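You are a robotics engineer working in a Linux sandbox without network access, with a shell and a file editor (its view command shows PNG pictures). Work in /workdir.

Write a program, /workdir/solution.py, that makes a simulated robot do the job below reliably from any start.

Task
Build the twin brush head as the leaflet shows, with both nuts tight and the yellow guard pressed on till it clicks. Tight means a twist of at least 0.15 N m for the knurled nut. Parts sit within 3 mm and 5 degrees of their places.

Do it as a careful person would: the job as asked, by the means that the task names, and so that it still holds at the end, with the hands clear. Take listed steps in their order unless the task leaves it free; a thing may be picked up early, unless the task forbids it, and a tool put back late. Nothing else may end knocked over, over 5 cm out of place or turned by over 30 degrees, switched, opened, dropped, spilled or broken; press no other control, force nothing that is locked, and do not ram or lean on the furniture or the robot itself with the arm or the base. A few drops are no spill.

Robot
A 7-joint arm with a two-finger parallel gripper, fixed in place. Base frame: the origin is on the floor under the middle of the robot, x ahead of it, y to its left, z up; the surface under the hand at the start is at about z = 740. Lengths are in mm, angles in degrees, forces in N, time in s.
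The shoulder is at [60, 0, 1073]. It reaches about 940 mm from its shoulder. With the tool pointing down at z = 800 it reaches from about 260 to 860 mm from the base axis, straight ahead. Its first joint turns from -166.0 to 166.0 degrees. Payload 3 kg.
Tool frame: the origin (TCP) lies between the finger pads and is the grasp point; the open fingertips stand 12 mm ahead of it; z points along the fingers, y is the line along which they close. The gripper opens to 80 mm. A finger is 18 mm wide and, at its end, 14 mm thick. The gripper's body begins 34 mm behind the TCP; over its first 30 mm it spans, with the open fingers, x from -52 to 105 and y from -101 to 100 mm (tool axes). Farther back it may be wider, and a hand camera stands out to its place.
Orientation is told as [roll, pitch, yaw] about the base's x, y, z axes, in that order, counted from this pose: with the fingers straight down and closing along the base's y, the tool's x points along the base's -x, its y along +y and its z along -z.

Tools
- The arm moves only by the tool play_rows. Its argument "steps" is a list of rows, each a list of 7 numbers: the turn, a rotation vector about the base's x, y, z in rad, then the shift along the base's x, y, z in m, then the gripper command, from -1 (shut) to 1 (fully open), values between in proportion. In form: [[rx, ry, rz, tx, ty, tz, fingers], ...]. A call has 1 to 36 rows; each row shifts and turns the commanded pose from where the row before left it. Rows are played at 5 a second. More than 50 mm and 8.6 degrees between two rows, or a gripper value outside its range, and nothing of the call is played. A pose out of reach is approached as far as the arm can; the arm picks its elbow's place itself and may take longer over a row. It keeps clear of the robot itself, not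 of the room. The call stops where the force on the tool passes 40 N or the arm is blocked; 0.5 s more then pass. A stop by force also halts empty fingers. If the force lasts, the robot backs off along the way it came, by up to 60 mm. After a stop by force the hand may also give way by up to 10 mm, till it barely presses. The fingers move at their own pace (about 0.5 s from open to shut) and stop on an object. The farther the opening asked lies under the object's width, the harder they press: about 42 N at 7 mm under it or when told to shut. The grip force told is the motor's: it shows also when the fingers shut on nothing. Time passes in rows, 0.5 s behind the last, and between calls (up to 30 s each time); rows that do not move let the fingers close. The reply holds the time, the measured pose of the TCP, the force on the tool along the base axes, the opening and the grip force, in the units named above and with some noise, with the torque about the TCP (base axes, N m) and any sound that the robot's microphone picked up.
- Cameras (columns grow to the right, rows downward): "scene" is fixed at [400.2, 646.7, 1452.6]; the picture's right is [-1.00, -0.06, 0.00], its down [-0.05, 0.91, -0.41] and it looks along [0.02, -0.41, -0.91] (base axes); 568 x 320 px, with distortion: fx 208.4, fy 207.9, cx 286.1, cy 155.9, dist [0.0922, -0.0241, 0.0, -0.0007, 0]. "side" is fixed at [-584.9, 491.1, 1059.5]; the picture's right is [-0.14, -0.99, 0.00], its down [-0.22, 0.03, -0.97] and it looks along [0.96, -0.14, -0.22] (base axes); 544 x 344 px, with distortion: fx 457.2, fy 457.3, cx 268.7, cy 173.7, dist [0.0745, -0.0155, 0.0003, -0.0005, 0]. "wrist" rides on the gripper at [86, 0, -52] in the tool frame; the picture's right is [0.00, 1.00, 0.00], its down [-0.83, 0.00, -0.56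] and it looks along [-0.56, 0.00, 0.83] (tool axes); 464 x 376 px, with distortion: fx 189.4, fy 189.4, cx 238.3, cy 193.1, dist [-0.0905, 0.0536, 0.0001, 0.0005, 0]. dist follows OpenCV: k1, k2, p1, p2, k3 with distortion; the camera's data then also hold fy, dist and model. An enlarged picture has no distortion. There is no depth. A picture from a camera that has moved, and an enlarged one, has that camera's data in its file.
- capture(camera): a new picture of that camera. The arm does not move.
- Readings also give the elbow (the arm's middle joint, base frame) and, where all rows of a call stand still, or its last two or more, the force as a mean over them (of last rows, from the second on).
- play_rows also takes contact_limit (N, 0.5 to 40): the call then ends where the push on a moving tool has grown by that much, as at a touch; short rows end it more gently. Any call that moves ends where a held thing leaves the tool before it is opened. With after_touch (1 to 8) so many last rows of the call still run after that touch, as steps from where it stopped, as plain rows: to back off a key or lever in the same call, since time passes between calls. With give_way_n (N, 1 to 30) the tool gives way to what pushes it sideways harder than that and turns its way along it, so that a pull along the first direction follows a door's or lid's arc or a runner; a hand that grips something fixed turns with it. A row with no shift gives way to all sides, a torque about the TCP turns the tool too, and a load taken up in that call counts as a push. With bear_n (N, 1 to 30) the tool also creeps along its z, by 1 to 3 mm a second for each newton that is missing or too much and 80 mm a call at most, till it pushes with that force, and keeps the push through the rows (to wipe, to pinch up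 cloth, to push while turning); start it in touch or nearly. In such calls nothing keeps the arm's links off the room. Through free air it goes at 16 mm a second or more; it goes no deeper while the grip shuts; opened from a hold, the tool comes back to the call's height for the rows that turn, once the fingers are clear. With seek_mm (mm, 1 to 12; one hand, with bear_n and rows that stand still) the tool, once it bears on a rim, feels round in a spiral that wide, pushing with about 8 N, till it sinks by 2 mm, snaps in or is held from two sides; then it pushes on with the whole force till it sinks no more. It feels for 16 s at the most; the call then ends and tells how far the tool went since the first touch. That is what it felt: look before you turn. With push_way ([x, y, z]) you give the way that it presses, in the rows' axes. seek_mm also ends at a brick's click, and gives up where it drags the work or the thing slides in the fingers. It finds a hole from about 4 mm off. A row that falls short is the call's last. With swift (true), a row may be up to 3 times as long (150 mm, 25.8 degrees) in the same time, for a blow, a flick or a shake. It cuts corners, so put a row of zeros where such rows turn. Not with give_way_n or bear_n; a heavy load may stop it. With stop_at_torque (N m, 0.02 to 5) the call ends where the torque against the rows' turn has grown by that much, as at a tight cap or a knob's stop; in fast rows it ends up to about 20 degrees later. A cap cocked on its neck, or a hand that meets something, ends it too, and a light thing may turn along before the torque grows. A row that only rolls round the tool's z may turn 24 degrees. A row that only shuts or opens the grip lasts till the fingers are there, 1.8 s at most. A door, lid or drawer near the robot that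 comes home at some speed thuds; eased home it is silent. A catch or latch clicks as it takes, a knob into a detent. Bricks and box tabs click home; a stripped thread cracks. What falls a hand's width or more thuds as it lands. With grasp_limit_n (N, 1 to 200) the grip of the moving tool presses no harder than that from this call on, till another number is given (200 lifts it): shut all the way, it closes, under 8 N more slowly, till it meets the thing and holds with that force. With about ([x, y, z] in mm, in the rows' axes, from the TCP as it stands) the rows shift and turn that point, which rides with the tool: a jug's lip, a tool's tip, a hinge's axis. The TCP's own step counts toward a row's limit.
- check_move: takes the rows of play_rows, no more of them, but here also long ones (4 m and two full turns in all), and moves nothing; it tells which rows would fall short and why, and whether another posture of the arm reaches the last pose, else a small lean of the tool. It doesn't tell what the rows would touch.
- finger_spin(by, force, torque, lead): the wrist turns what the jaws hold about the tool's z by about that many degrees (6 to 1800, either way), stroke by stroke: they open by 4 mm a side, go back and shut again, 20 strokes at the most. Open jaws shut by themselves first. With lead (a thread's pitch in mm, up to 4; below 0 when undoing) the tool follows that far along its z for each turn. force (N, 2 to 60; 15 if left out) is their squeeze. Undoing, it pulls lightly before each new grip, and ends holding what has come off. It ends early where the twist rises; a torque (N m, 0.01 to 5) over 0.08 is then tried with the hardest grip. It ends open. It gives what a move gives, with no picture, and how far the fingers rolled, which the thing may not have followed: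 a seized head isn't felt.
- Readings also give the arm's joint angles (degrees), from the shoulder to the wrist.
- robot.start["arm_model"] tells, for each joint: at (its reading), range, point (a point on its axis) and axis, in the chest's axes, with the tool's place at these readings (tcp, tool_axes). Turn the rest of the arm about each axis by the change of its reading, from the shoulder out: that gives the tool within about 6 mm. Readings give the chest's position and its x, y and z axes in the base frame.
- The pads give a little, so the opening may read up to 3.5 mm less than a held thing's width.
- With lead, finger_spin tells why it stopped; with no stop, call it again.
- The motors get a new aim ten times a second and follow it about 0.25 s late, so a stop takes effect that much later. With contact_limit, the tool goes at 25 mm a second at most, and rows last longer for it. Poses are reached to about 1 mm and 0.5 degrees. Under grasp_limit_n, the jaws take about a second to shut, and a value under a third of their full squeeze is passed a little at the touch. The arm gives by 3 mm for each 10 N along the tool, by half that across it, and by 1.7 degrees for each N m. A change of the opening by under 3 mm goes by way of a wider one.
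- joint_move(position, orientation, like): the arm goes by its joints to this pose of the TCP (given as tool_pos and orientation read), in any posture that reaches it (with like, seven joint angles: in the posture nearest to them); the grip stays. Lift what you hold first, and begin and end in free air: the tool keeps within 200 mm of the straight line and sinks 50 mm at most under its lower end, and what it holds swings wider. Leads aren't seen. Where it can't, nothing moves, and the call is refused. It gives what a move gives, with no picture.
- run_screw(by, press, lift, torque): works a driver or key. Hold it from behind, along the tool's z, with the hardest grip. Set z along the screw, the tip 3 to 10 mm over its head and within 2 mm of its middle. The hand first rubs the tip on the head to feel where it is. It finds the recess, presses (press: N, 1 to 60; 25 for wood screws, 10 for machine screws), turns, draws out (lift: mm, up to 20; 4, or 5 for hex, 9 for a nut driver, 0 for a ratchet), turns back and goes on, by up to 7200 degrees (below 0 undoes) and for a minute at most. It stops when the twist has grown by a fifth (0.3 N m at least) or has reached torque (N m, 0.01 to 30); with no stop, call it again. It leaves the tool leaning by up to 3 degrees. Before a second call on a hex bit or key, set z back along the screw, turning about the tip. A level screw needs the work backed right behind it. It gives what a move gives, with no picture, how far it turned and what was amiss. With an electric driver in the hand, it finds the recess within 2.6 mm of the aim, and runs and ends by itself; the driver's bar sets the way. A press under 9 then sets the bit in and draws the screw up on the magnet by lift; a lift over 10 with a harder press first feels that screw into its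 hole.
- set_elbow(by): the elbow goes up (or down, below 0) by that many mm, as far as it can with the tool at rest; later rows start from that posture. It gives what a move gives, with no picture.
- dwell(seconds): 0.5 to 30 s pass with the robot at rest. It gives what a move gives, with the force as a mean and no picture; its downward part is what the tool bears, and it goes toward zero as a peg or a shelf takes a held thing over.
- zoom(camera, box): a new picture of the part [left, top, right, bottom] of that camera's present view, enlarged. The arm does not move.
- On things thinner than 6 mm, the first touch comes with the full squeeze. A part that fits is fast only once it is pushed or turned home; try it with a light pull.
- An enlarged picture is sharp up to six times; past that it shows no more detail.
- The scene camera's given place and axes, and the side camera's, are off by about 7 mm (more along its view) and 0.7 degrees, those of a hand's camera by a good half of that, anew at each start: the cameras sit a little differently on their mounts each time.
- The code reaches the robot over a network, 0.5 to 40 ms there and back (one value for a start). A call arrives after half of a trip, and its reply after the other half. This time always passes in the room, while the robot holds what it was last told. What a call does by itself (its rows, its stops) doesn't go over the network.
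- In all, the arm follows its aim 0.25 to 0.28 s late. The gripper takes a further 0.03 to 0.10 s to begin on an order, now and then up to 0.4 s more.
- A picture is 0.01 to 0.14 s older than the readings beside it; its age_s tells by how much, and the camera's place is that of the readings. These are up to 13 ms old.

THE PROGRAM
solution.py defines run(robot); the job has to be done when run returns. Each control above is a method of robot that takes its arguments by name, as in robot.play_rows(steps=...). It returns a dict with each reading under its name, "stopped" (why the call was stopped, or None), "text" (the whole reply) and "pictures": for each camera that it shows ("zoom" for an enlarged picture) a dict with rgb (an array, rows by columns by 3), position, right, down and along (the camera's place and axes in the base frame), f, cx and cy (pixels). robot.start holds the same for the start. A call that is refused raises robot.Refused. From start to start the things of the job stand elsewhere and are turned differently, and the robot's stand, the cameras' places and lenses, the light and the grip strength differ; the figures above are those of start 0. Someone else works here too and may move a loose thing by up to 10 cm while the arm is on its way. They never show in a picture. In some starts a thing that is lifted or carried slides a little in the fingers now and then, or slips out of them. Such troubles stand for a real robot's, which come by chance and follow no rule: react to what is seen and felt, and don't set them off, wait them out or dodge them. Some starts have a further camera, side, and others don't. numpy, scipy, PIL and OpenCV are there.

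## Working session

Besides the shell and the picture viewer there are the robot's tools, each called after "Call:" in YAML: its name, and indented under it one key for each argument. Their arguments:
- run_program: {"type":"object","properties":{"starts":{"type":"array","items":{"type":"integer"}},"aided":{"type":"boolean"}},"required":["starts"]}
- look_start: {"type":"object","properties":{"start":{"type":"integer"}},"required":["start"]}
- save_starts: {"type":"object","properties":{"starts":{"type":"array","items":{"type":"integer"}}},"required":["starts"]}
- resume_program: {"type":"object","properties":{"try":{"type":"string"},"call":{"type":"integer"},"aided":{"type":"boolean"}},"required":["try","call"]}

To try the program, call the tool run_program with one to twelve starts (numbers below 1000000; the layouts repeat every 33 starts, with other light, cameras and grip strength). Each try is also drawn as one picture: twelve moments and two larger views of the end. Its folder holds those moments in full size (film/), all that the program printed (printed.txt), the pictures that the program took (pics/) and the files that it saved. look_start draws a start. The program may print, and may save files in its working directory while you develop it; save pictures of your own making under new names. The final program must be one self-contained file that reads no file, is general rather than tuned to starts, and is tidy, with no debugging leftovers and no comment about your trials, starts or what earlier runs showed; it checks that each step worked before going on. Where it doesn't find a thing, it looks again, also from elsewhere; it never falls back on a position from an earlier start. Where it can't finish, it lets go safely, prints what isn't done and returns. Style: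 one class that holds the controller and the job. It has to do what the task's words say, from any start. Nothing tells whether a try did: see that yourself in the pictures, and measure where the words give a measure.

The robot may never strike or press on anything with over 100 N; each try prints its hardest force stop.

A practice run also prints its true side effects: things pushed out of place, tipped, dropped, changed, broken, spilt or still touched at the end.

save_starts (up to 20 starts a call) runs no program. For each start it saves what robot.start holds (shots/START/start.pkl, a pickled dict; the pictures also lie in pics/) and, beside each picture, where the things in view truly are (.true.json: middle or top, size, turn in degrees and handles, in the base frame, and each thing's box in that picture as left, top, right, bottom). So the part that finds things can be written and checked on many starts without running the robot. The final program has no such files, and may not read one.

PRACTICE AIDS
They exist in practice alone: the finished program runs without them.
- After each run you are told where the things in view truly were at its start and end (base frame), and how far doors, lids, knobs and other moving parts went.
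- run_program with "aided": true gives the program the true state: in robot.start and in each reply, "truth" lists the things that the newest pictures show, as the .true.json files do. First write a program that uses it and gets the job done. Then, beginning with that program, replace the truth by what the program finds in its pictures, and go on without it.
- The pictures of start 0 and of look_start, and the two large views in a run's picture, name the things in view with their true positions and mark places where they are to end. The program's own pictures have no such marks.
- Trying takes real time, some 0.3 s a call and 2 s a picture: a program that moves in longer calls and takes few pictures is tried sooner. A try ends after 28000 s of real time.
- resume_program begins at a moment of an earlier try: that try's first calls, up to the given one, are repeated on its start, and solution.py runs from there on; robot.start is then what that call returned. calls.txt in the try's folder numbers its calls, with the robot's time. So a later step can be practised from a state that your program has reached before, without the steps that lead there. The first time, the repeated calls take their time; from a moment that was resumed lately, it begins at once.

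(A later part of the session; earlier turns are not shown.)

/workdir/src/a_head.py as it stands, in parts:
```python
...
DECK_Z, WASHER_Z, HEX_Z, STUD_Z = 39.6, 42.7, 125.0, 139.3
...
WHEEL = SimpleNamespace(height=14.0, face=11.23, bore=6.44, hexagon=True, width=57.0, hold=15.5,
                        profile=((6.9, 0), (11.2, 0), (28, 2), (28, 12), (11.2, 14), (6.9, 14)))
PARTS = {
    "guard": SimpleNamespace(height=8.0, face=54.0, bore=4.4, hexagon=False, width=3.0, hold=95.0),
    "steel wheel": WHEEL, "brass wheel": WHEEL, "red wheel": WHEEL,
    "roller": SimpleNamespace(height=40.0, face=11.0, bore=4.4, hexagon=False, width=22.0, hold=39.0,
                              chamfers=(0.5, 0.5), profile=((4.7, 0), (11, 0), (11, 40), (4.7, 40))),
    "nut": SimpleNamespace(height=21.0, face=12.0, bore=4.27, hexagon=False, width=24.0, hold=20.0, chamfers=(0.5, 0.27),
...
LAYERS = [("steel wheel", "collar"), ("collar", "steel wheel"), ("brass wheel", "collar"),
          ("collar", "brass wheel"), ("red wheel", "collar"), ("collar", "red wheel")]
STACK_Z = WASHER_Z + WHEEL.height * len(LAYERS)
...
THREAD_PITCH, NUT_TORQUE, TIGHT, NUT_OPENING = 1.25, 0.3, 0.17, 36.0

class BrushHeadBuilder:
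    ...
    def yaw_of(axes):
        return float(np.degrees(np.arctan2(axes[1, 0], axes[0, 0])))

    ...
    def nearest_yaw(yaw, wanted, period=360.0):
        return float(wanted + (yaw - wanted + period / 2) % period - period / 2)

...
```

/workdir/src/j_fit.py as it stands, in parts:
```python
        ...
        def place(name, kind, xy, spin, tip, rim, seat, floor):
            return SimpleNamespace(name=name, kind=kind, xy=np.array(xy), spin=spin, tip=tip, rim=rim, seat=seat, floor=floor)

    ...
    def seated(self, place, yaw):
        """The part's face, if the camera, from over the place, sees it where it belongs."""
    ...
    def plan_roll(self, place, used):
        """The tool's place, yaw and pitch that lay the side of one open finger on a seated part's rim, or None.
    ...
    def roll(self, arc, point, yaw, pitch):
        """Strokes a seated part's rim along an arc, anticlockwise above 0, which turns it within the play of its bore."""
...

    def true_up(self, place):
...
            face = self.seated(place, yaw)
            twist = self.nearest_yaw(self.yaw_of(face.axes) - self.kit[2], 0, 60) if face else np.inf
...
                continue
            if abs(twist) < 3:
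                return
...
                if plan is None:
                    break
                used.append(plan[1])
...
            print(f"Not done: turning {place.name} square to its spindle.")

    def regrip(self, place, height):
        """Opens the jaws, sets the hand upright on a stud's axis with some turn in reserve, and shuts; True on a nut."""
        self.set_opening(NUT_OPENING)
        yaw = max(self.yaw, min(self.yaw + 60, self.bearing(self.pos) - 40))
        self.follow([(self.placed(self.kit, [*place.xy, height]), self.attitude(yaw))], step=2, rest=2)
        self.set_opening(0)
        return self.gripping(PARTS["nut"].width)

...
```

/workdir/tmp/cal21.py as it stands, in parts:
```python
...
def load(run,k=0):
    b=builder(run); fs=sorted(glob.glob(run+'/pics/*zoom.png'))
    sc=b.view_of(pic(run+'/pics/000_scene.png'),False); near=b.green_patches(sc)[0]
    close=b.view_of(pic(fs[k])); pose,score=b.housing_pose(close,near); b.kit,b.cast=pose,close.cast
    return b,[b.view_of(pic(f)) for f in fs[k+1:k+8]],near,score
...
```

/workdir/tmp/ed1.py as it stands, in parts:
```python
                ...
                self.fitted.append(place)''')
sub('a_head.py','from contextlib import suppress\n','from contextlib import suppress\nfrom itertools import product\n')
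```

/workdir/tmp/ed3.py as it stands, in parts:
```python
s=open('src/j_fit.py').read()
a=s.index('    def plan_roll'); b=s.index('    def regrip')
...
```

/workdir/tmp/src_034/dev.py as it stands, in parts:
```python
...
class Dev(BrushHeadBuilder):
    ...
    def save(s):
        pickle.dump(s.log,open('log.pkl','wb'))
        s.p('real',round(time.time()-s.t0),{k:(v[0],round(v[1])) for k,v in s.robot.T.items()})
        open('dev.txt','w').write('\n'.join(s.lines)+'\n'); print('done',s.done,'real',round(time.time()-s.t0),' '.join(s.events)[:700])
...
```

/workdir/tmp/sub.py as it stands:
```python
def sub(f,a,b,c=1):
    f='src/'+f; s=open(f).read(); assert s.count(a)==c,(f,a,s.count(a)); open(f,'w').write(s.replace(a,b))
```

```bash
cd /workdir && cat > tmp/ed4.py <<'E'
s=open('src/j_fit.py').read()
a=s.index('    def true_up'); b=s.index('    def regrip')
s=s[:a]+'''    def true_up(self, place):
        """Checks that the flats of a hex bore lie along those of its spindle; turns the part if two looks say not."""
        used, before, askew = [], np.inf, 0.0
        for yaw in [self.yaw, *(self.kit[2] + turn for turn in (120, 150, 90))] * 3:
            face = self.seated(place, yaw)
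            twist = self.nearest_yaw(self.yaw_of(face.axes) - self.kit[2], 0, 60) if face else np.inf
            if abs(twist) > HEX_PLAY or np.split(face.seen, 2)[1].mean() < 0.45:
                continue
            if abs(twist) < 3:
                return
            if abs(twist - before) < 2.5:
                askew = (twist + before) / 2
                plan = self.plan_roll(place, used) if len(used) < 4 else None
                if plan is None:
                    break
                used.append(plan[1])
                self.roll(-np.radians(askew) * PARTS[place.kind].width / 2, *plan)
            before = twist
        if abs(askew) > 5:
            print(f"Not done: turning {place.name} square to its spindle.")

'''+s[b:]
open('src/j_fit.py','w').write(s)
import sys; sys.path.insert(0,'tmp')
from sub import sub
sub('a_head.py','''STACK_Z = WASHER_Z + WHEEL.height * len(LAYERS)
''','''STACK_Z = WASHER_Z + WHEEL.height * len(LAYERS)
HEX_PLAY = 10.0                            # the most that a hex bore can turn on its spindle, either way
''')
E
python3 tmp/ed4.py && bash mkfinal.sh && python3 tmp/chk.py; awk 'length>126' solution.py | wc -l; diff tmp/final_034.py solution.py
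```

```text
undefined set()
unused {'build', '__init__'}
undef names set()
unused globals set()
0
6a7
> from itertools import product
69a71
> HEX_PLAY = 10.0                            # the most that a hex bore can turn on its spindle, either way
1446c1448
<         """Whether the camera, from over the place, sees the part's face where it belongs."""
---
>         """The part's face, if the camera, from over the place, sees it where it belongs."""
1454c1456
<             return False
---
>             return None
1457,1458c1459,1514
<             return np.nan_to_num(self.sample(face.view, self.paint(face.view, place.kind), bristles)).mean() > 0.65
<         return np.mean(np.split(face.seen, 2)[0] if place.kind == "collar" else face.seen) > 0.5
---
>             there = np.nan_to_num(self.sample(face.view, self.paint(face.view, place.kind), bristles)).mean() > 0.65
>         else:
>             there = np.mean(np.split(face.seen, 2)[0] if place.kind == "collar" else face.seen) > 0.5
>         return face if there else None
> 
>     def plan_roll(self, place, used):
>         """The tool's place, yaw and pitch that lay the side of one open finger on a seated part's rim, or None.
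> 
>         A push toward a flat is best, since one toward a corner wedges the bore on the spindle.
>         """
>         middle, radius = self.placed(self.kit, [*place.xy, place.seat + 10]), PARTS[place.kind].width / 2
>         obstacles, plans = self.around(np.vstack([self.solids(), self.litter]), middle, 250), []
>         for turn, pitch, side in product(range(0, 360, 15), (-8, -16, -24), (-1, 1)):
>             yaw = self.nearest_yaw(self.kit[2] + turn, self.bearing(middle) + 50)
>             axes = self.attitude(yaw, pitch)
>             point = middle - radius * self.heading(yaw) - axes @ [FINGER[0, 0], side * 47, FINGER[0, 4]]
>             arm = self.arm_for(point, axes)
>             if arm is not None and self.arm_for(np.r_[point[:2], self.safe_height() + 20], axes) is not None:
>                 gap = min(self.clearance(obstacles, point - back * self.heading(yaw), axes, 80, arm) for back in (0, 5))
>                 if gap > 2:
>                     cost = abs(self.nearest_yaw(turn, 0, 60)) / 6 + 4 * used.count(yaw) - min(gap, 10) - pitch / 20
>                     plans.append((cost, point, yaw, pitch))
>         return min(plans, key=lambda plan: plan[0])[1:] if plans else None
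> 
>     def roll(self, arc, point, yaw, pitch):
>         """Strokes a seated part's rim along an arc, anticlockwise above 0, which turns it within the play of its bore."""
>         inward, axes, self.grip = self.heading(yaw), self.attitude(yaw, pitch), 1.0
>         beside, stroke = point - 5 * inward, arc * self.heading(yaw - 90)
>         self.travel([*beside[:2], self.safe_height() + 20], yaw, pitch, rest=2)
>         if self.follow([(beside, axes)], step=4, rest=2, contact_limit=6):
>             if not self.follow([(point + 4 * inward, axes)], step=0.3, contact_limit=2.5):
>                 self.follow([(self.pos, axes)] * 3 + [(self.pos + stroke, axes)], step=0.5, rest=2,
>                             bear_n=3, push_way=inward.tolist())
>             self.shift((beside - self.pos) @ inward * inward, step=2, rest=1)
>         self.rise(20)
> 
>     def true_up(self, place):
>         """Checks that the flats of a hex bore lie along those of its spindle; turns the part if two looks say not."""
>         used, before, askew = [], np.inf, 0.0
>         for yaw in [self.yaw, *(self.kit[2] + turn for turn in (120, 150, 90))] * 3:
>             face = self.seated(place, yaw)
>             twist = self.nearest_yaw(self.yaw_of(face.axes) - self.kit[2], 0, 60) if face else np.inf
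>             if abs(twist) > HEX_PLAY or np.split(face.seen, 2)[1].mean() < 0.45:
>                 continue
>             if abs(twist) < 3:
>                 return
>             if abs(twist - before) < 2.5:
>                 askew = (twist + before) / 2
>                 plan = self.plan_roll(place, used) if len(used) < 4 else None
>                 if plan is None:
>                     break
>                 used.append(plan[1])
>                 self.roll(-np.radians(askew) * PARTS[place.kind].width / 2, *plan)
>             before = twist
>         if abs(askew) > 5:
>             print(f"Not done: turning {place.name} square to its spindle.")
1536a1593,1594
>                 if PARTS[place.kind].hexagon:
>                     self.true_up(place)
```

Call:
run_program:
  starts: [132046,165113,198247,231051,264316,297053,330252,363121,396254,429057,462326,495460]

```text
start 132046: the program ran to its end; ended at 1406 s after 667 calls; force stops 0; side effects: none; picture: runs/039_start132046/film.png
truly, at the start (base frame, mm): steel wire wheel middle [298.0, 528.0, 747.0], turned -124.0 degrees; spacer collar middle [578.0, 355.0, 747.0], turned 69.0 degrees; steel wire wheel middle [192.0, 595.0, 747.0], turned 107.0 degrees; spacer collar middle [407.0, 406.0, 747.0], turned 168.0 degrees; brass wire wheel middle [244.0, 691.0, 747.0], turned 36.0 degrees; spacer collar middle [625.0, 496.0, 747.0], turned -103.0 degrees; brass wire wheel middle [117.0, 784.0, 747.0], turned -65.0 degrees; spacer collar middle [341.0, 689.0, 747.0], turned -60.0 degrees; red nylon wheel middle [97.0, 669.0, 747.0], turned 69.0 degrees; spacer collar middle [216.0, 477.0, 747.0], turned -113.0 degrees; red nylon wheel middle [546.0, 620.0, 747.0],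 turned -62.0 degrees; spacer collar middle [428.0, 263.0, 747.0], turned 31.0 degrees; guide roller middle [524.0, 203.0, 760.0], turned 77.0 degrees; guide roller middle [499.0, 285.0, 760.0], turned 102.0 degrees; knurled nut middle [547.0, 307.0, 750.0], turned 114.0 degrees; knurled nut middle [597.0, 260.0, 750.0], turned 151.0 degrees
truly, at the end (base frame, mm): steel wire wheel middle [400.0, 597.0, 790.0], turned 15.0 degrees; spacer collar middle [435.0, 562.0, 846.0], turned 135.0 degrees; steel wire wheel middle [435.0, 562.0, 804.0], turned 135.0 degrees; spacer collar middle [400.0, 597.0, 804.0], turned -105.0 degrees; brass wire wheel middle [400.0, 597.0, 818.0], turned 75.0 degrees; spacer collar middle [434.0, 562.0, 818.0], turned -165.0 degrees; brass wire wheel middle [435.0, 563.0, 832.0], turned -45.0 degrees; spacer collar middle [435.0, 563.0, 790.0], turned -164.0 degrees; red nylon wheel middle [435.0, 562.0, 860.0], turned 76.0 degrees; spacer collar middle [400.0, 597.0, 832.0], turned -105.0 degrees; red nylon wheel middle [400.0, 597.0, 846.0], turned -105.0 degrees; spacer collar middle [400.0, 597.0, 860.0], turned 135.0 degrees; guide roller middle [392.0, 531.0, 800.0], turned 50.0 degrees; guide roller middle [369.0, 555.0, 800.0], turned 72.0 degrees; knurled nut middle [400.0, 597.0, 878.0], turned -165.0 degrees; knurled nut middle [435.0, 562.0, 878.0], turned 102.0 degrees

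start 165113: the program ran to its end; ended at 947 s after 437 calls; force stops 0; side effects: none; picture: runs/039_start165113/film.png
truly, at the start (base frame, mm): steel wire wheel middle [195.0, 791.0, 747.0], turned 79.0 degrees; spacer collar middle [276.0, 325.0, 747.0], turned -119.0 degrees; steel wire wheel middle [255.0, 416.0, 747.0], turned 158.0 degrees; spacer collar middle [481.0, 99.0, 747.0], turned 170.0 degrees; brass wire wheel middle [21.0, 734.0, 747.0], turned -32.0 degrees; spacer collar middle [300.0, 258.0, 747.0], turned -19.0 degrees; brass wire wheel middle [41.0, 628.0, 747.0], turned 175.0 degrees; spacer collar middle [455.0, 184.0, 747.0], turned 64.0 degrees; red nylon wheel middle [157.0, 592.0, 747.0], turned 134.0 degrees; spacer collar middle [154.0, 466.0, 747.0], turned 142.0 degrees; red nylon wheel middle [351.0, 677.0, 747.0], turned 48.0 degrees; spacer collar middle [668.0, 375.0, 747.0], turned 149.0 degrees; guide roller middle [553.0, 333.0, 760.0], turned -69.0 degrees; guide roller middle [184.0, 375.0, 760.0], turned -160.0 degrees; knurled nut middle [591.0, 439.0, 750.0], turned 155.0 degrees; knurled nut middle [372.0, 317.0, 750.0], turned -89.0 degrees
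truly, at the end (base frame, mm): steel wire wheel middle [329.0, 527.0, 804.0], turned 135.0 degrees; spacer collar middle [294.0, 562.0, 804.0], turned -105.0 degrees; steel wire wheel middle [294.0, 562.0, 790.0], turned -165.0 degrees; spacer collar middle [294.0, 562.0, 860.0], turned -105.0 degrees; brass wire wheel middle [328.0, 527.0, 832.0], turned -45.0 degrees; spacer collar middle [328.0, 527.0, 818.0], turned 16.0 degrees; brass wire wheel middle [294.0, 562.0, 818.0], turned -165.0 degrees; spacer collar middle [294.0, 562.0, 832.0], turned 136.0 degrees; red nylon wheel middle [329.0, 527.0, 860.0], turned -105.0 degrees; spacer collar middle [328.0, 527.0, 790.0], turned -166.0 degrees; red nylon wheel middle [294.0, 562.0, 846.0], turned -105.0 degrees; spacer collar middle [328.0, 527.0, 846.0], turned -106.0 degrees; guide roller middle [286.0, 496.0, 800.0], turned -130.0 degrees; guide roller middle [263.0, 520.0, 800.0], turned 131.0 degrees; knurled nut middle [328.0, 527.0, 878.0], turned -154.0 degrees; knurled nut middle [294.0, 562.0, 878.0], turned -30.0 degrees

start 198247: the program ran to its end; ended at 1027 s after 493 calls; force stops 0; side effects: none; picture: runs/039_start198247/film.png
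truly, at the start (base frame, mm): steel wire wheel middle [615.0, -96.0, 747.0], turned 34.0 degrees; spacer collar middle [399.0, -416.0, 747.0], turned 175.0 degrees; steel wire wheel middle [437.0, -270.0, 747.0], turned 178.0 degrees; spacer collar middle [508.0, -617.0, 747.0], turned -4.0 degrees; brass wire wheel middle [825.0, -54.0, 747.0], turned 43.0 degrees; spacer collar middle [342.0, -406.0, 747.0], turned 130.0 degrees; brass wire wheel middle [837.0, -197.0, 747.0], turned -65.0 degrees; spacer collar middle [753.0, -369.0, 747.0], turned -102.0 degrees; red nylon wheel middle [744.0, -143.0, 747.0], turned 57.0 degrees; spacer collar middle [528.0, -81.0, 747.0], turned -108.0 degrees; red nylon wheel middle [524.0, -221.0, 747.0], turned -157.0 degrees; spacer collar middle [442.0, -463.0, 747.0], turned -116.0 degrees; guide roller middle [415.0, -604.0, 760.0], turned -66.0 degrees; guide roller middle [295.0, -493.0, 760.0], turned -155.0 degrees; knurled nut middle [317.0, -338.0, 750.0], turned 80.0 degrees; knurled nut middle [510.0, -395.0, 750.0], turned 41.0 degrees
truly, at the end (base frame, mm): steel wire wheel middle [598.0, -329.0, 804.0], turned 45.0 degrees; spacer collar middle [597.0, -329.0, 818.0], turned -135.0 degrees; steel wire wheel middle [632.0, -295.0, 790.0], turned -136.0 degrees; spacer collar middle [632.0, -294.0, 860.0], turned -15.0 degrees; brass wire wheel middle [597.0, -329.0, 832.0], turned 45.0 degrees; spacer collar middle [597.0, -329.0, 846.0], turned -135.0 degrees; brass wire wheel middle [632.0, -294.0, 818.0], turned -15.0 degrees; spacer collar middle [597.0, -328.0, 790.0], turned 166.0 degrees; red nylon wheel middle [597.0, -329.0, 860.0], turned 45.0 degrees; spacer collar middle [632.0, -294.0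, 832.0], turned -75.0 degrees; red nylon wheel middle [632.0, -294.0, 846.0], turned -75.0 degrees; spacer collar middle [632.0, -295.0, 804.0], turned -75.0 degrees; guide roller middle [590.0, -262.0, 800.0], turned -101.0 degrees; guide roller middle [567.0, -287.0, 800.0], turned 168.0 degrees; knurled nut middle [597.0, -329.0, 878.0], turned 132.0 degrees; knurled nut middle [632.0, -294.0, 878.0], turned 68.0 degrees

start 231051: the program ran to its end; ended at 1205 s after 545 calls; force stops 0; side effects: none; picture: runs/039_start231051/film.png
truly, at the start (base frame, mm): steel wire wheel middle [250.0, 596.0, 747.0], turned 71.0 degrees; spacer collar middle [635.0, 69.0, 747.0], turned -104.0 degrees; steel wire wheel middle [366.0, 521.0, 747.0], turned -128.0 degrees; spacer collar middle [319.0, 358.0, 747.0], turned -24.0 degrees; brass wire wheel middle [154.0, 552.0, 747.0], turned 140.0 degrees; spacer collar middle [749.0, 323.0, 747.0], turned 164.0 degrees; brass wire wheel middle [385.0, 756.0, 747.0], turned 122.0 degrees; spacer collar middle [549.0, 230.0, 747.0], turned 141.0 degrees; red nylon wheel middle [242.0, 436.0, 747.0], turned -94.0 degrees; spacer collar middle [427.0, 217.0, 747.0], turned 28.0 degrees; red nylon wheel middle [592.0, 492.0, 747.0], turned 154.0 degrees; spacer collar middle [725.0, 416.0, 747.0], turned -146.0 degrees; guide roller middle [471.0, 284.0, 760.0], turned -140.0 degrees; guide roller middle [713.0, 163.0, 760.0], turned 7.0 degrees; knurled nut middle [726.0, 264.0, 750.0], turned 133.0 degrees; knurled nut middle [691.0, 212.0, 750.0], turned -24.0 degrees
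truly, at the end (base frame, mm): steel wire wheel middle [505.0, 421.0, 804.0], turned 135.0 degrees; spacer collar middle [471.0, 455.0, 860.0], turned -45.0 degrees; steel wire wheel middle [471.0, 456.0, 790.0], turned 15.0 degrees; spacer collar middle [505.0, 421.0, 790.0], turned 15.0 degrees; brass wire wheel middle [505.0, 421.0, 832.0], turned 135.0 degrees; spacer collar middle [505.0, 421.0, 846.0], turned 75.0 degrees; brass wire wheel middle [471.0, 456.0, 818.0], turned -165.0 degrees; spacer collar middle [471.0, 456.0, 804.0], turned -105.0 degrees; red nylon wheel middle [505.0, 421.0, 860.0], turned -44.0 degrees; spacer collar middle [505.0, 421.0, 818.0], turned 75.0 degrees; red nylon wheel middle [471.0, 456.0, 846.0], turned 75.0 degrees; spacer collar middle [471.0, 456.0, 832.0], turned -45.0 degrees; guide roller middle [439.0, 414.0, 800.0], turned -175.0 degrees; guide roller middle [463.0, 389.0, 800.0], turned 17.0 degrees; knurled nut middle [505.0, 421.0, 878.0], turned -64.0 degrees; knurled nut middle [471.0, 456.0, 878.0], turned -8.0 degrees

start 264316: the program ran to its end; ended at 980 s after 463 calls; force stops 0; side effects: none; picture: runs/039_start264316/film.png
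truly, at the start (base frame, mm): steel wire wheel middle [661.0, 513.0, 747.0], turned -16.0 degrees; spacer collar middle [586.0, 11.0, 747.0], turned 132.0 degrees; steel wire wheel middle [726.0, 305.0, 747.0], turned -34.0 degrees; spacer collar middle [540.0, -90.0, 747.0], turned 19.0 degrees; brass wire wheel middle [427.0, 484.0, 747.0], turned 0.0 degrees; spacer collar middle [699.0, 154.0, 747.0], turned -48.0 degrees; brass wire wheel middle [671.0, 424.0, 747.0], turned 178.0 degrees; spacer collar middle [489.0, 164.0, 747.0], turned 57.0 degrees; red nylon wheel middle [570.0, 438.0, 747.0], turned 76.0 degrees; spacer collar middle [637.0, 342.0, 747.0], turned -78.0 degrees; red nylon wheel middle [432.0, 266.0, 747.0], turned 135.0 degrees; spacer collar middle [440.0, 27.0, 747.0], turned -81.0 degrees; guide roller middle [613.0, 71.0, 760.0], turned 134.0 degrees; guide roller middle [639.0, -166.0, 760.0], turned -66.0 degrees; knurled nut middle [718.0, 42.0, 750.0], turned -120.0 degrees; knurled nut middle [694.0, -22.0, 750.0], turned -78.0 degrees
truly, at the end (base frame, mm): steel wire wheel middle [605.0, 191.0, 804.0], turned -30.0 degrees; spacer collar middle [605.0, 240.0, 832.0], turned 150.0 degrees; steel wire wheel middle [605.0, 240.0, 790.0], turned 90.0 degrees; spacer collar middle [605.0, 239.0, 860.0], turned -90.0 degrees; brass wire wheel middle [605.0, 191.0, 832.0], turned -30.0 degrees; spacer collar middle [605.0, 191.0, 790.0], turned -91.0 degrees; brass wire wheel middle [605.0, 240.0, 818.0], turned -150.0 degrees; spacer collar middle [605.0, 240.0, 804.0], turned 149.0 degrees; red nylon wheel middle [605.0, 190.0, 860.0], turned 90.0 degrees; spacer collar middle [605.0, 191.0, 818.0], turned 90.0 degrees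; red nylon wheel middle [605.0, 239.0, 846.0], turned -150.0 degrees; spacer collar middle [605.0, 190.0, 846.0], turned -29.0 degrees; guide roller middle [553.0, 232.0, 800.0], turned 63.0 degrees; guide roller middle [553.0, 198.0, 800.0], turned -9.0 degrees; knurled nut middle [605.0, 240.0, 878.0], turned -63.0 degrees; knurled nut middle [605.0, 191.0, 878.0], turned -56.0 degrees

start 297053: the program ran to its end; ended at 1238 s after 570 calls; force stops 0; side effects: none; picture: runs/039_start297053/film.png
truly, at the start (base frame, mm): steel wire wheel middle [209.0, 721.0, 747.0], turned -155.0 degrees; spacer collar middle [447.0, 381.0, 747.0], turned 129.0 degrees; steel wire wheel middle [170.0, 562.0, 747.0], turned -109.0 degrees; spacer collar middle [526.0, 295.0, 747.0], turned -92.0 degrees; brass wire wheel middle [355.0, 652.0, 747.0], turned -124.0 degrees; spacer collar middle [805.0, 315.0, 747.0], turned 82.0 degrees; brass wire wheel middle [245.0, 632.0, 747.0], turned 30.0 degrees; spacer collar middle [426.0, 422.0, 747.0], turned -29.0 degrees; red nylon wheel middle [356.0, 792.0, 747.0], turned -134.0 degrees; spacer collar middle [675.0, 126.0, 747.0], turned -73.0 degrees; red nylon wheel middle [422.0, 712.0, 747.0], turned -76.0 degrees; spacer collar middle [341.0, 383.0, 747.0], turned 137.0 degrees; guide roller middle [505.0, 349.0, 760.0], turned -167.0 degrees; guide roller middle [792.0, 259.0, 760.0], turned 52.0 degrees; knurled nut middle [766.0, 444.0, 750.0], turned -146.0 degrees; knurled nut middle [605.0, 273.0, 750.0], turned 68.0 degrees
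truly, at the end (base frame, mm): steel wire wheel middle [505.0, 491.0, 804.0], turned -165.0 degrees; spacer collar middle [471.0, 526.0, 804.0], turned -166.0 degrees; steel wire wheel middle [471.0, 526.0, 790.0], turned -45.0 degrees; spacer collar middle [471.0, 526.0, 832.0], turned -45.0 degrees; brass wire wheel middle [471.0, 526.0, 818.0], turned -45.0 degrees; spacer collar middle [506.0, 491.0, 846.0], turned 15.0 degrees; brass wire wheel middle [506.0, 492.0, 832.0], turned 75.0 degrees; spacer collar middle [505.0, 492.0, 790.0], turned 15.0 degrees; red nylon wheel middle [471.0, 526.0, 846.0], turned 15.0 degrees; spacer collar middle [471.0, 526.0, 860.0], turned 15.0 degrees; red nylon wheel middle [506.0, 491.0, 860.0], turned 15.0 degrees; spacer collar middle [505.0, 491.0, 818.0], turned -165.0 degrees; guide roller middle [439.0, 484.0, 800.0], turned 155.0 degrees; guide roller middle [463.0, 460.0, 800.0], turned -44.0 degrees; knurled nut middle [505.0, 492.0, 878.0], turned 88.0 degrees; knurled nut middle [471.0, 526.0, 878.0], turned 127.0 degrees

start 330252: the program ran to its end; ended at 1153 s after 536 calls; force stops 0; side effects: none; picture: runs/039_start330252/film.png
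truly, at the start (base frame, mm): steel wire wheel middle [44.0, 517.0, 747.0], turned -128.0 degrees; spacer collar middle [364.0, 287.0, 747.0], turned 90.0 degrees; steel wire wheel middle [145.0, 372.0, 747.0], turned -94.0 degrees; spacer collar middle [492.0, 435.0, 747.0], turned -160.0 degrees; brass wire wheel middle [182.0, 574.0, 747.0], turned -136.0 degrees; spacer collar middle [458.0, 240.0, 747.0], turned 10.0 degrees; brass wire wheel middle [120.0, 642.0, 747.0], turned -36.0 degrees; spacer collar middle [462.0, 553.0, 747.0], turned -175.0 degrees; red nylon wheel middle [239.0, 329.0, 747.0], turned -162.0 degrees; spacer collar middle [430.0, 496.0, 747.0], turned 170.0 degrees; red nylon wheel middle [238.0, 658.0, 747.0], turned -113.0 degrees; spacer collar middle [477.0, 333.0, 747.0], turned 173.0 degrees; guide roller middle [389.0, 238.0, 760.0], turned 67.0 degrees; guide roller middle [621.0, 180.0, 760.0], turned -124.0 degrees; knurled nut middle [533.0, 104.0, 750.0], turned -163.0 degrees; knurled nut middle [562.0, 146.0, 750.0], turned -116.0 degrees
truly, at the end (base frame, mm): steel wire wheel middle [364.0, 421.0, 804.0], turned -105.0 degrees; spacer collar middle [364.0, 421.0, 818.0], turned 135.0 degrees; steel wire wheel middle [329.0, 456.0, 790.0], turned -105.0 degrees; spacer collar middle [329.0, 456.0, 804.0], turned 135.0 degrees; brass wire wheel middle [329.0, 456.0, 818.0], turned -105.0 degrees; spacer collar middle [330.0, 456.0, 860.0], turned 15.0 degrees; brass wire wheel middle [364.0, 421.0, 832.0], turned -45.0 degrees; spacer collar middle [329.0, 456.0, 832.0], turned -105.0 degrees; red nylon wheel middle [330.0, 456.0, 846.0], turned -105.0 degrees; spacer collar middle [364.0, 421.0, 790.0], turned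 75.0 degrees; red nylon wheel middle [364.0, 421.0, 860.0], turned -104.0 degrees; spacer collar middle [364.0, 421.0, 846.0], turned -45.0 degrees; guide roller middle [298.0, 414.0, 800.0], turned 32.0 degrees; guide roller middle [322.0, 390.0, 800.0], turned -87.0 degrees; knurled nut middle [364.0, 421.0, 878.0], turned -85.0 degrees; knurled nut middle [329.0, 456.0, 878.0], turned -27.0 degrees

start 363121: the program ran to its end; ended at 1033 s after 464 calls; force stops 0; side effects: none; picture: runs/039_start363121/film.png
truly, at the start (base frame, mm): steel wire wheel middle [610.0, -410.0, 747.0], turned 4.0 degrees; spacer collar middle [395.0, -557.0, 747.0], turned -19.0 degrees; steel wire wheel middle [751.0, -235.0, 747.0], turned 40.0 degrees; spacer collar middle [332.0, -358.0, 747.0], turned -166.0 degrees; brass wire wheel middle [450.0, -160.0, 747.0], turned 107.0 degrees; spacer collar middle [243.0, -363.0, 747.0], turned 69.0 degrees; brass wire wheel middle [601.0, -63.0, 747.0], turned 176.0 degrees; spacer collar middle [277.0, -424.0, 747.0], turned 143.0 degrees; red nylon wheel middle [573.0, -204.0, 747.0], turned -13.0 degrees; spacer collar middle [564.0, -503.0, 747.0], turned 130.0 degrees; red nylon wheel middle [716.0, -137.0, 747.0], turned 60.0 degrees; spacer collar middle [321.0, -652.0, 747.0], turned 161.0 degrees; guide roller middle [373.0, -470.0, 760.0], turned 33.0 degrees; guide roller middle [246.0, -500.0, 760.0], turned 151.0 degrees; knurled nut middle [143.0, -505.0, 750.0], turned 49.0 degrees; knurled nut middle [475.0, -536.0, 750.0], turned 38.0 degrees
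truly, at the end (base frame, mm): steel wire wheel middle [526.0, -330.0, 790.0], turned -75.0 degrees; spacer collar middle [492.0, -363.0, 818.0], turned 46.0 degrees; steel wire wheel middle [492.0, -364.0, 804.0], turned 45.0 degrees; spacer collar middle [526.0, -329.0, 804.0], turned -136.0 degrees; brass wire wheel middle [526.0, -329.0, 818.0], turned -15.0 degrees; spacer collar middle [491.0, -364.0, 846.0], turned 105.0 degrees; brass wire wheel middle [492.0, -364.0, 832.0], turned 165.0 degrees; spacer collar middle [526.0, -330.0, 832.0], turned -135.0 degrees; red nylon wheel middle [526.0, -330.0, 846.0], turned 105.0 degrees; spacer collar middle [491.0, -364.0, 790.0], turned 165.0 degrees; red nylon wheel middle [491.0, -364.0, 860.0], turned 105.0 degrees; spacer collar middle [526.0, -329.0, 860.0], turned -135.0 degrees; guide roller middle [484.0, -298.0, 800.0], turned 2.0 degrees; guide roller middle [460.0, -322.0, 800.0], turned 130.0 degrees; knurled nut middle [492.0, -364.0, 878.0], turned 129.0 degrees; knurled nut middle [526.0, -329.0, 878.0], turned 111.0 degrees

start 396254: the program ran to its end; ended at 1188 s after 555 calls; force stops 0; side effects: none; picture: runs/039_start396254/film.png
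truly, at the start (base frame, mm): steel wire wheel middle [641.0, 578.0, 747.0], turned 51.0 degrees; spacer collar middle [494.0, -140.0, 747.0], turned 31.0 degrees; steel wire wheel middle [434.0, 82.0, 747.0], turned 106.0 degrees; spacer collar middle [437.0, 370.0, 747.0], turned -34.0 degrees; brass wire wheel middle [476.0, 601.0, 747.0], turned 103.0 degrees; spacer collar middle [676.0, 73.0, 747.0], turned -4.0 degrees; brass wire wheel middle [443.0, 452.0, 747.0], turned 120.0 degrees; spacer collar middle [541.0, -30.0, 747.0], turned -89.0 degrees; red nylon wheel middle [664.0, 429.0, 747.0], turned -140.0 degrees; spacer collar middle [445.0, 163.0, 747.0], turned 155.0 degrees; red nylon wheel middle [556.0, 432.0, 747.0], turned 51.0 degrees; spacer collar middle [399.0, 266.0, 747.0], turned 51.0 degrees; guide roller middle [748.0, 175.0, 760.0], turned 32.0 degrees; guide roller middle [570.0, 59.0, 760.0], turned -137.0 degrees; knurled nut middle [508.0, 19.0, 750.0], turned -159.0 degrees; knurled nut middle [385.0, 14.0, 750.0], turned 35.0 degrees
truly, at the end (base frame, mm): steel wire wheel middle [605.0, 240.0, 804.0], turned 90.0 degrees; spacer collar middle [605.0, 290.0, 860.0], turned 90.0 degrees; steel wire wheel middle [605.0, 289.0, 790.0], turned 150.0 degrees; spacer collar middle [605.0, 290.0, 804.0], turned -29.0 degrees; brass wire wheel middle [605.0, 240.0, 832.0], turned 90.0 degrees; spacer collar middle [605.0, 289.0, 832.0], turned 90.0 degrees; brass wire wheel middle [605.0, 289.0, 818.0], turned 90.0 degrees; spacer collar middle [605.0, 240.0, 846.0], turned -90.0 degrees; red nylon wheel middle [605.0, 241.0, 860.0], turned -90.0 degrees; spacer collar middle [605.0, 241.0, 790.0], turned 149.0 degrees; red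 nylon wheel middle [605.0, 289.0, 846.0], turned -150.0 degrees; spacer collar middle [605.0, 240.0, 818.0], turned 90.0 degrees; guide roller middle [553.0, 282.0, 800.0], turned -6.0 degrees; guide roller middle [553.0, 248.0, 800.0], turned -174.0 degrees; knurled nut middle [605.0, 290.0, 878.0], turned -116.0 degrees; knurled nut middle [605.0, 241.0, 878.0], turned 78.0 degrees

start 429057: the program ran to its end; ended at 1211 s after 562 calls; force stops 0; side effects: none; picture: runs/039_start429057/film.png
truly, at the start (base frame, mm): steel wire wheel middle [462.0, 538.0, 747.0], turned 88.0 degrees; spacer collar middle [647.0, 301.0, 747.0], turned 9.0 degrees; steel wire wheel middle [122.0, 414.0, 747.0], turned -106.0 degrees; spacer collar middle [520.0, 416.0, 747.0], turned -70.0 degrees; brass wire wheel middle [348.0, 652.0, 747.0], turned 127.0 degrees; spacer collar middle [564.0, 178.0, 747.0], turned -86.0 degrees; brass wire wheel middle [244.0, 671.0, 747.0], turned -155.0 degrees; spacer collar middle [573.0, 83.0, 747.0], turned -27.0 degrees; red nylon wheel middle [262.0, 556.0, 747.0], turned 178.0 degrees; spacer collar middle [305.0, 448.0, 747.0], turned 146.0 degrees; red nylon wheel middle [232.0, 364.0, 747.0], turned -28.0 degrees; spacer collar middle [562.0, 309.0, 747.0], turned 25.0 degrees; guide roller middle [707.0, 308.0, 760.0], turned -139.0 degrees; guide roller middle [527.0, -11.0, 760.0], turned -2.0 degrees; knurled nut middle [683.0, 196.0, 750.0], turned -73.0 degrees; knurled nut middle [504.0, 245.0, 750.0], turned 3.0 degrees
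truly, at the end (base frame, mm): steel wire wheel middle [400.0, 385.0, 790.0], turned -165.0 degrees; spacer collar middle [400.0, 385.0, 832.0], turned 135.0 degrees; steel wire wheel middle [435.0, 350.0, 804.0], turned -105.0 degrees; spacer collar middle [434.0, 350.0, 790.0], turned -104.0 degrees; brass wire wheel middle [400.0, 385.0, 818.0], turned 135.0 degrees; spacer collar middle [435.0, 351.0, 846.0], turned 15.0 degrees; brass wire wheel middle [434.0, 350.0, 832.0], turned -165.0 degrees; spacer collar middle [400.0, 385.0, 860.0], turned 75.0 degrees; red nylon wheel middle [435.0, 350.0, 860.0], turned -165.0 degrees; spacer collar middle [400.0, 385.0, 804.0], turned -45.0 degrees; red nylon wheel middle [400.0, 385.0, 846.0], turned -45.0 degrees; spacer collar middle [434.0, 350.0, 818.0], turned 75.0 degrees; guide roller middle [368.0, 343.0, 800.0], turned -165.0 degrees; guide roller middle [393.0, 319.0, 800.0], turned -1.0 degrees; knurled nut middle [434.0, 350.0, 878.0], turned 9.0 degrees; knurled nut middle [400.0, 385.0, 878.0], turned 0.0 degrees

start 462326: the program ran to its end; ended at 1643 s after 775 calls; force stops 0; side effects: none; picture: runs/039_start462326/film.png
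truly, at the start (base frame, mm): steel wire wheel middle [249.0, 322.0, 747.0], turned -109.0 degrees; spacer collar middle [448.0, 290.0, 747.0], turned 136.0 degrees; steel wire wheel middle [184.0, 445.0, 747.0], turned 17.0 degrees; spacer collar middle [353.0, 316.0, 747.0], turned 86.0 degrees; brass wire wheel middle [261.0, 585.0, 747.0], turned 107.0 degrees; spacer collar middle [546.0, 475.0, 747.0], turned -89.0 degrees; brass wire wheel middle [349.0, 762.0, 747.0], turned -154.0 degrees; spacer collar middle [546.0, 252.0, 747.0], turned -90.0 degrees; red nylon wheel middle [86.0, 571.0, 747.0], turned 49.0 degrees; spacer collar middle [677.0, 417.0, 747.0], turned 29.0 degrees; red nylon wheel middle [460.0, 554.0, 747.0], turned 151.0 degrees; spacer collar middle [270.0, 407.0, 747.0], turned 23.0 degrees; guide roller middle [601.0, 151.0, 760.0], turned 58.0 degrees; guide roller middle [626.0, 85.0, 760.0], turned 48.0 degrees; knurled nut middle [384.0, 216.0, 750.0], turned 105.0 degrees; knurled nut middle [437.0, 111.0, 750.0], turned 65.0 degrees
truly, at the end (base frame, mm): steel wire wheel middle [400.0, 456.0, 790.0], turned -105.0 degrees; spacer collar middle [400.0, 455.0, 832.0], turned -165.0 degrees; steel wire wheel middle [435.0, 421.0, 804.0], turned 15.0 degrees; spacer collar middle [400.0, 456.0, 804.0], turned 135.0 degrees; brass wire wheel middle [400.0, 456.0, 818.0], turned 135.0 degrees; spacer collar middle [434.0, 421.0, 790.0], turned -163.0 degrees; brass wire wheel middle [435.0, 421.0, 832.0], turned -105.0 degrees; spacer collar middle [435.0, 421.0, 846.0], turned 15.0 degrees; red nylon wheel middle [435.0, 421.0, 860.0], turned 76.0 degrees; spacer collar middle [400.0, 455.0, 860.0], turned 75.0 degrees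; red nylon wheel middle [400.0, 455.0, 846.0], turned 75.0 degrees; spacer collar middle [434.0, 421.0, 818.0], turned 135.0 degrees; guide roller middle [368.0, 413.0, 800.0], turned 42.0 degrees; guide roller middle [393.0, 390.0, 800.0], turned 4.0 degrees; knurled nut middle [400.0, 456.0, 878.0], turned 161.0 degrees; knurled nut middle [435.0, 421.0, 878.0], turned 139.0 degrees

start 495460: the program ran to its end; ended at 513 s after 297 calls; force stops 0; side effects: none; picture: runs/039_start495460/film.png
truly, at the start (base frame, mm): steel wire wheel middle [767.0, -245.0, 747.0], turned -120.0 degrees; spacer collar middle [235.0, -321.0, 747.0], turned 7.0 degrees; steel wire wheel middle [864.0, -127.0, 747.0], turned -61.0 degrees; spacer collar middle [498.0, -92.0, 747.0], turned 162.0 degrees; brass wire wheel middle [697.0, 111.0, 747.0], turned -3.0 degrees; spacer collar middle [460.0, -508.0, 747.0], turned 42.0 degrees; brass wire wheel middle [852.0, 52.0, 747.0], turned 57.0 degrees; spacer collar middle [640.0, -86.0, 747.0], turned 178.0 degrees; red nylon wheel middle [606.0, 39.0, 747.0], turned -21.0 degrees; spacer collar middle [529.0, -510.0, 747.0], turned 18.0 degrees; red nylon wheel middle [786.0, -81.0, 747.0], turned 42.0 degrees; spacer collar middle [422.0, -379.0, 747.0], turned -24.0 degrees; guide roller middle [402.0, -487.0, 760.0], turned 127.0 degrees; guide roller middle [637.0, -319.0, 760.0], turned -6.0 degrees; knurled nut middle [498.0, 1.0, 750.0], turned -18.0 degrees; knurled nut middle [530.0, -320.0, 750.0], turned -176.0 degrees
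truly, at the end (base frame, mm): steel wire wheel middle [597.0, -188.0, 790.0], turned -17.0 degrees; spacer collar middle [235.0, -321.0, 747.0], turned 7.0 degrees; steel wire wheel middle [563.0, -222.0, 804.0], turned -75.0 degrees; spacer collar middle [597.0, -188.0, 804.0], turned -135.0 degrees; brass wire wheel middle [597.0, -188.0, 818.0], turned -15.0 degrees; spacer collar middle [460.0, -508.0, 747.0], turned 42.0 degrees; brass wire wheel middle [852.0, 52.0, 747.0], turned 57.0 degrees; spacer collar middle [562.0, -222.0, 790.0], turned -16.0 degrees; red nylon wheel middle [606.0, 39.0, 747.0], turned -21.0 degrees; spacer collar middle [529.0, -510.0, 747.0], turned 18.0 degrees; red nylon wheel middle [786.0, -81.0, 747.0], turned 42.0 degrees; spacer collar middle [524.0, -409.0, 747.0], turned 131.0 degrees; guide roller middle [402.0, -487.0, 760.0], turned 127.0 degrees; guide roller middle [637.0, -319.0, 760.0], turned -6.0 degrees; knurled nut middle [498.0, 1.0, 750.0], turned -18.0 degrees; knurled nut middle [530.0, -320.0, 750.0], turned -176.0 degrees
Stopped: the arm was stopped on its way: stopped in row 1: the held thing left the tool; the commanded pose is now the measured one. Not done: the collar of layer 3 on the right, the collar of layer 4 on the left, the brass wheel of layer 4 on the right, the red wheel of layer 5 on the left, the collar of layer 5 on the right, the collar of layer 6 on the left, the red wheel of layer 6 on the right, the left nut, the right nut, the left roller, the right roller, the guard.
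```

```bash
cd /workdir; tail -42 runs/039_start495460/calls.txt | tr '\n' ';'; echo; cat > tmp/lastpics.py <<'E'
import sys,glob,json,numpy as np,cv2
from PIL import Image
ims=[]
for f in sorted(glob.glob(sys.argv[1]+'/pics/*_zoom.png'))[-int(sys.argv[2]):]:
    im=cv2.resize(np.array(Image.open(f).convert('RGB')),(320,260),interpolation=cv2.INTER_AREA)
    cv2.putText(im,f[-12:-9],(5,25),0,0.8,(255,0,255),2); ims.append(im); print(f[-12:-9],json.load(open(f[:-3]+'json'))['position'])
while len(ims)%4: ims.append(np.zeros_like(ims[0]))
Image.fromarray(np.vstack([np.hstack(ims[i:i+4]) for i in range(0,len(ims),4)])).save('tmp/last.png')
E
python3 tmp/lastpics.py runs/039_start495460 8
```

```text
256 430.6 s zoom;257 432.8 s play_rows;258 432.8 s zoom;259 435.4 s play_rows;260 435.4 s zoom;261 437.9 s play_rows;262 437.9 s zoom;263 440.5 s play_rows;264 440.5 s zoom;265 442.5 s play_rows;266 442.5 s zoom;267 444.3 s play_rows;268 444.3 s zoom;269 446.2 s play_rows;270 446.2 s zoom;271 448.4 s play_rows;272 448.4 s zoom;273 450.8 s play_rows;274 450.8 s zoom;275 453.1 s play_rows;276 453.2 s zoom;277 469.8 s play_rows;278 469.8 s zoom;279 473.3 s play_rows;280 473.4 s zoom;281 476.9 s play_rows;282 477.7 s play_rows;283 479.7 s joint_move;284 481.1 s play_rows;285 481.1 s zoom;286 484.6 s play_rows;287 484.7 s zoom;288 492.8 s play_rows;289 494.5 s play_rows;290 502.2 s play_rows;291 503.2 s play_rows;292 505.7 s play_rows;293 506.8 s play_rows;294 509.0 s play_rows;295 511.3 s play_rows;296 512.0 s play_rows;297 513.1 s play_rows;
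306 [651.7, -153.4, 1047.9]
308 [606.8, -310.0, 1067.2]
310 [471.4, -443.7, 1067.0]
312 [331.0, -565.4, 1065.4]
315 [456.0, -251.3, 1006.6]
317 [278.0, -277.3, 1008.9]
322 [299.5, -452.6, 1010.4]
324 [479.2, -430.2, 1008.2]
```

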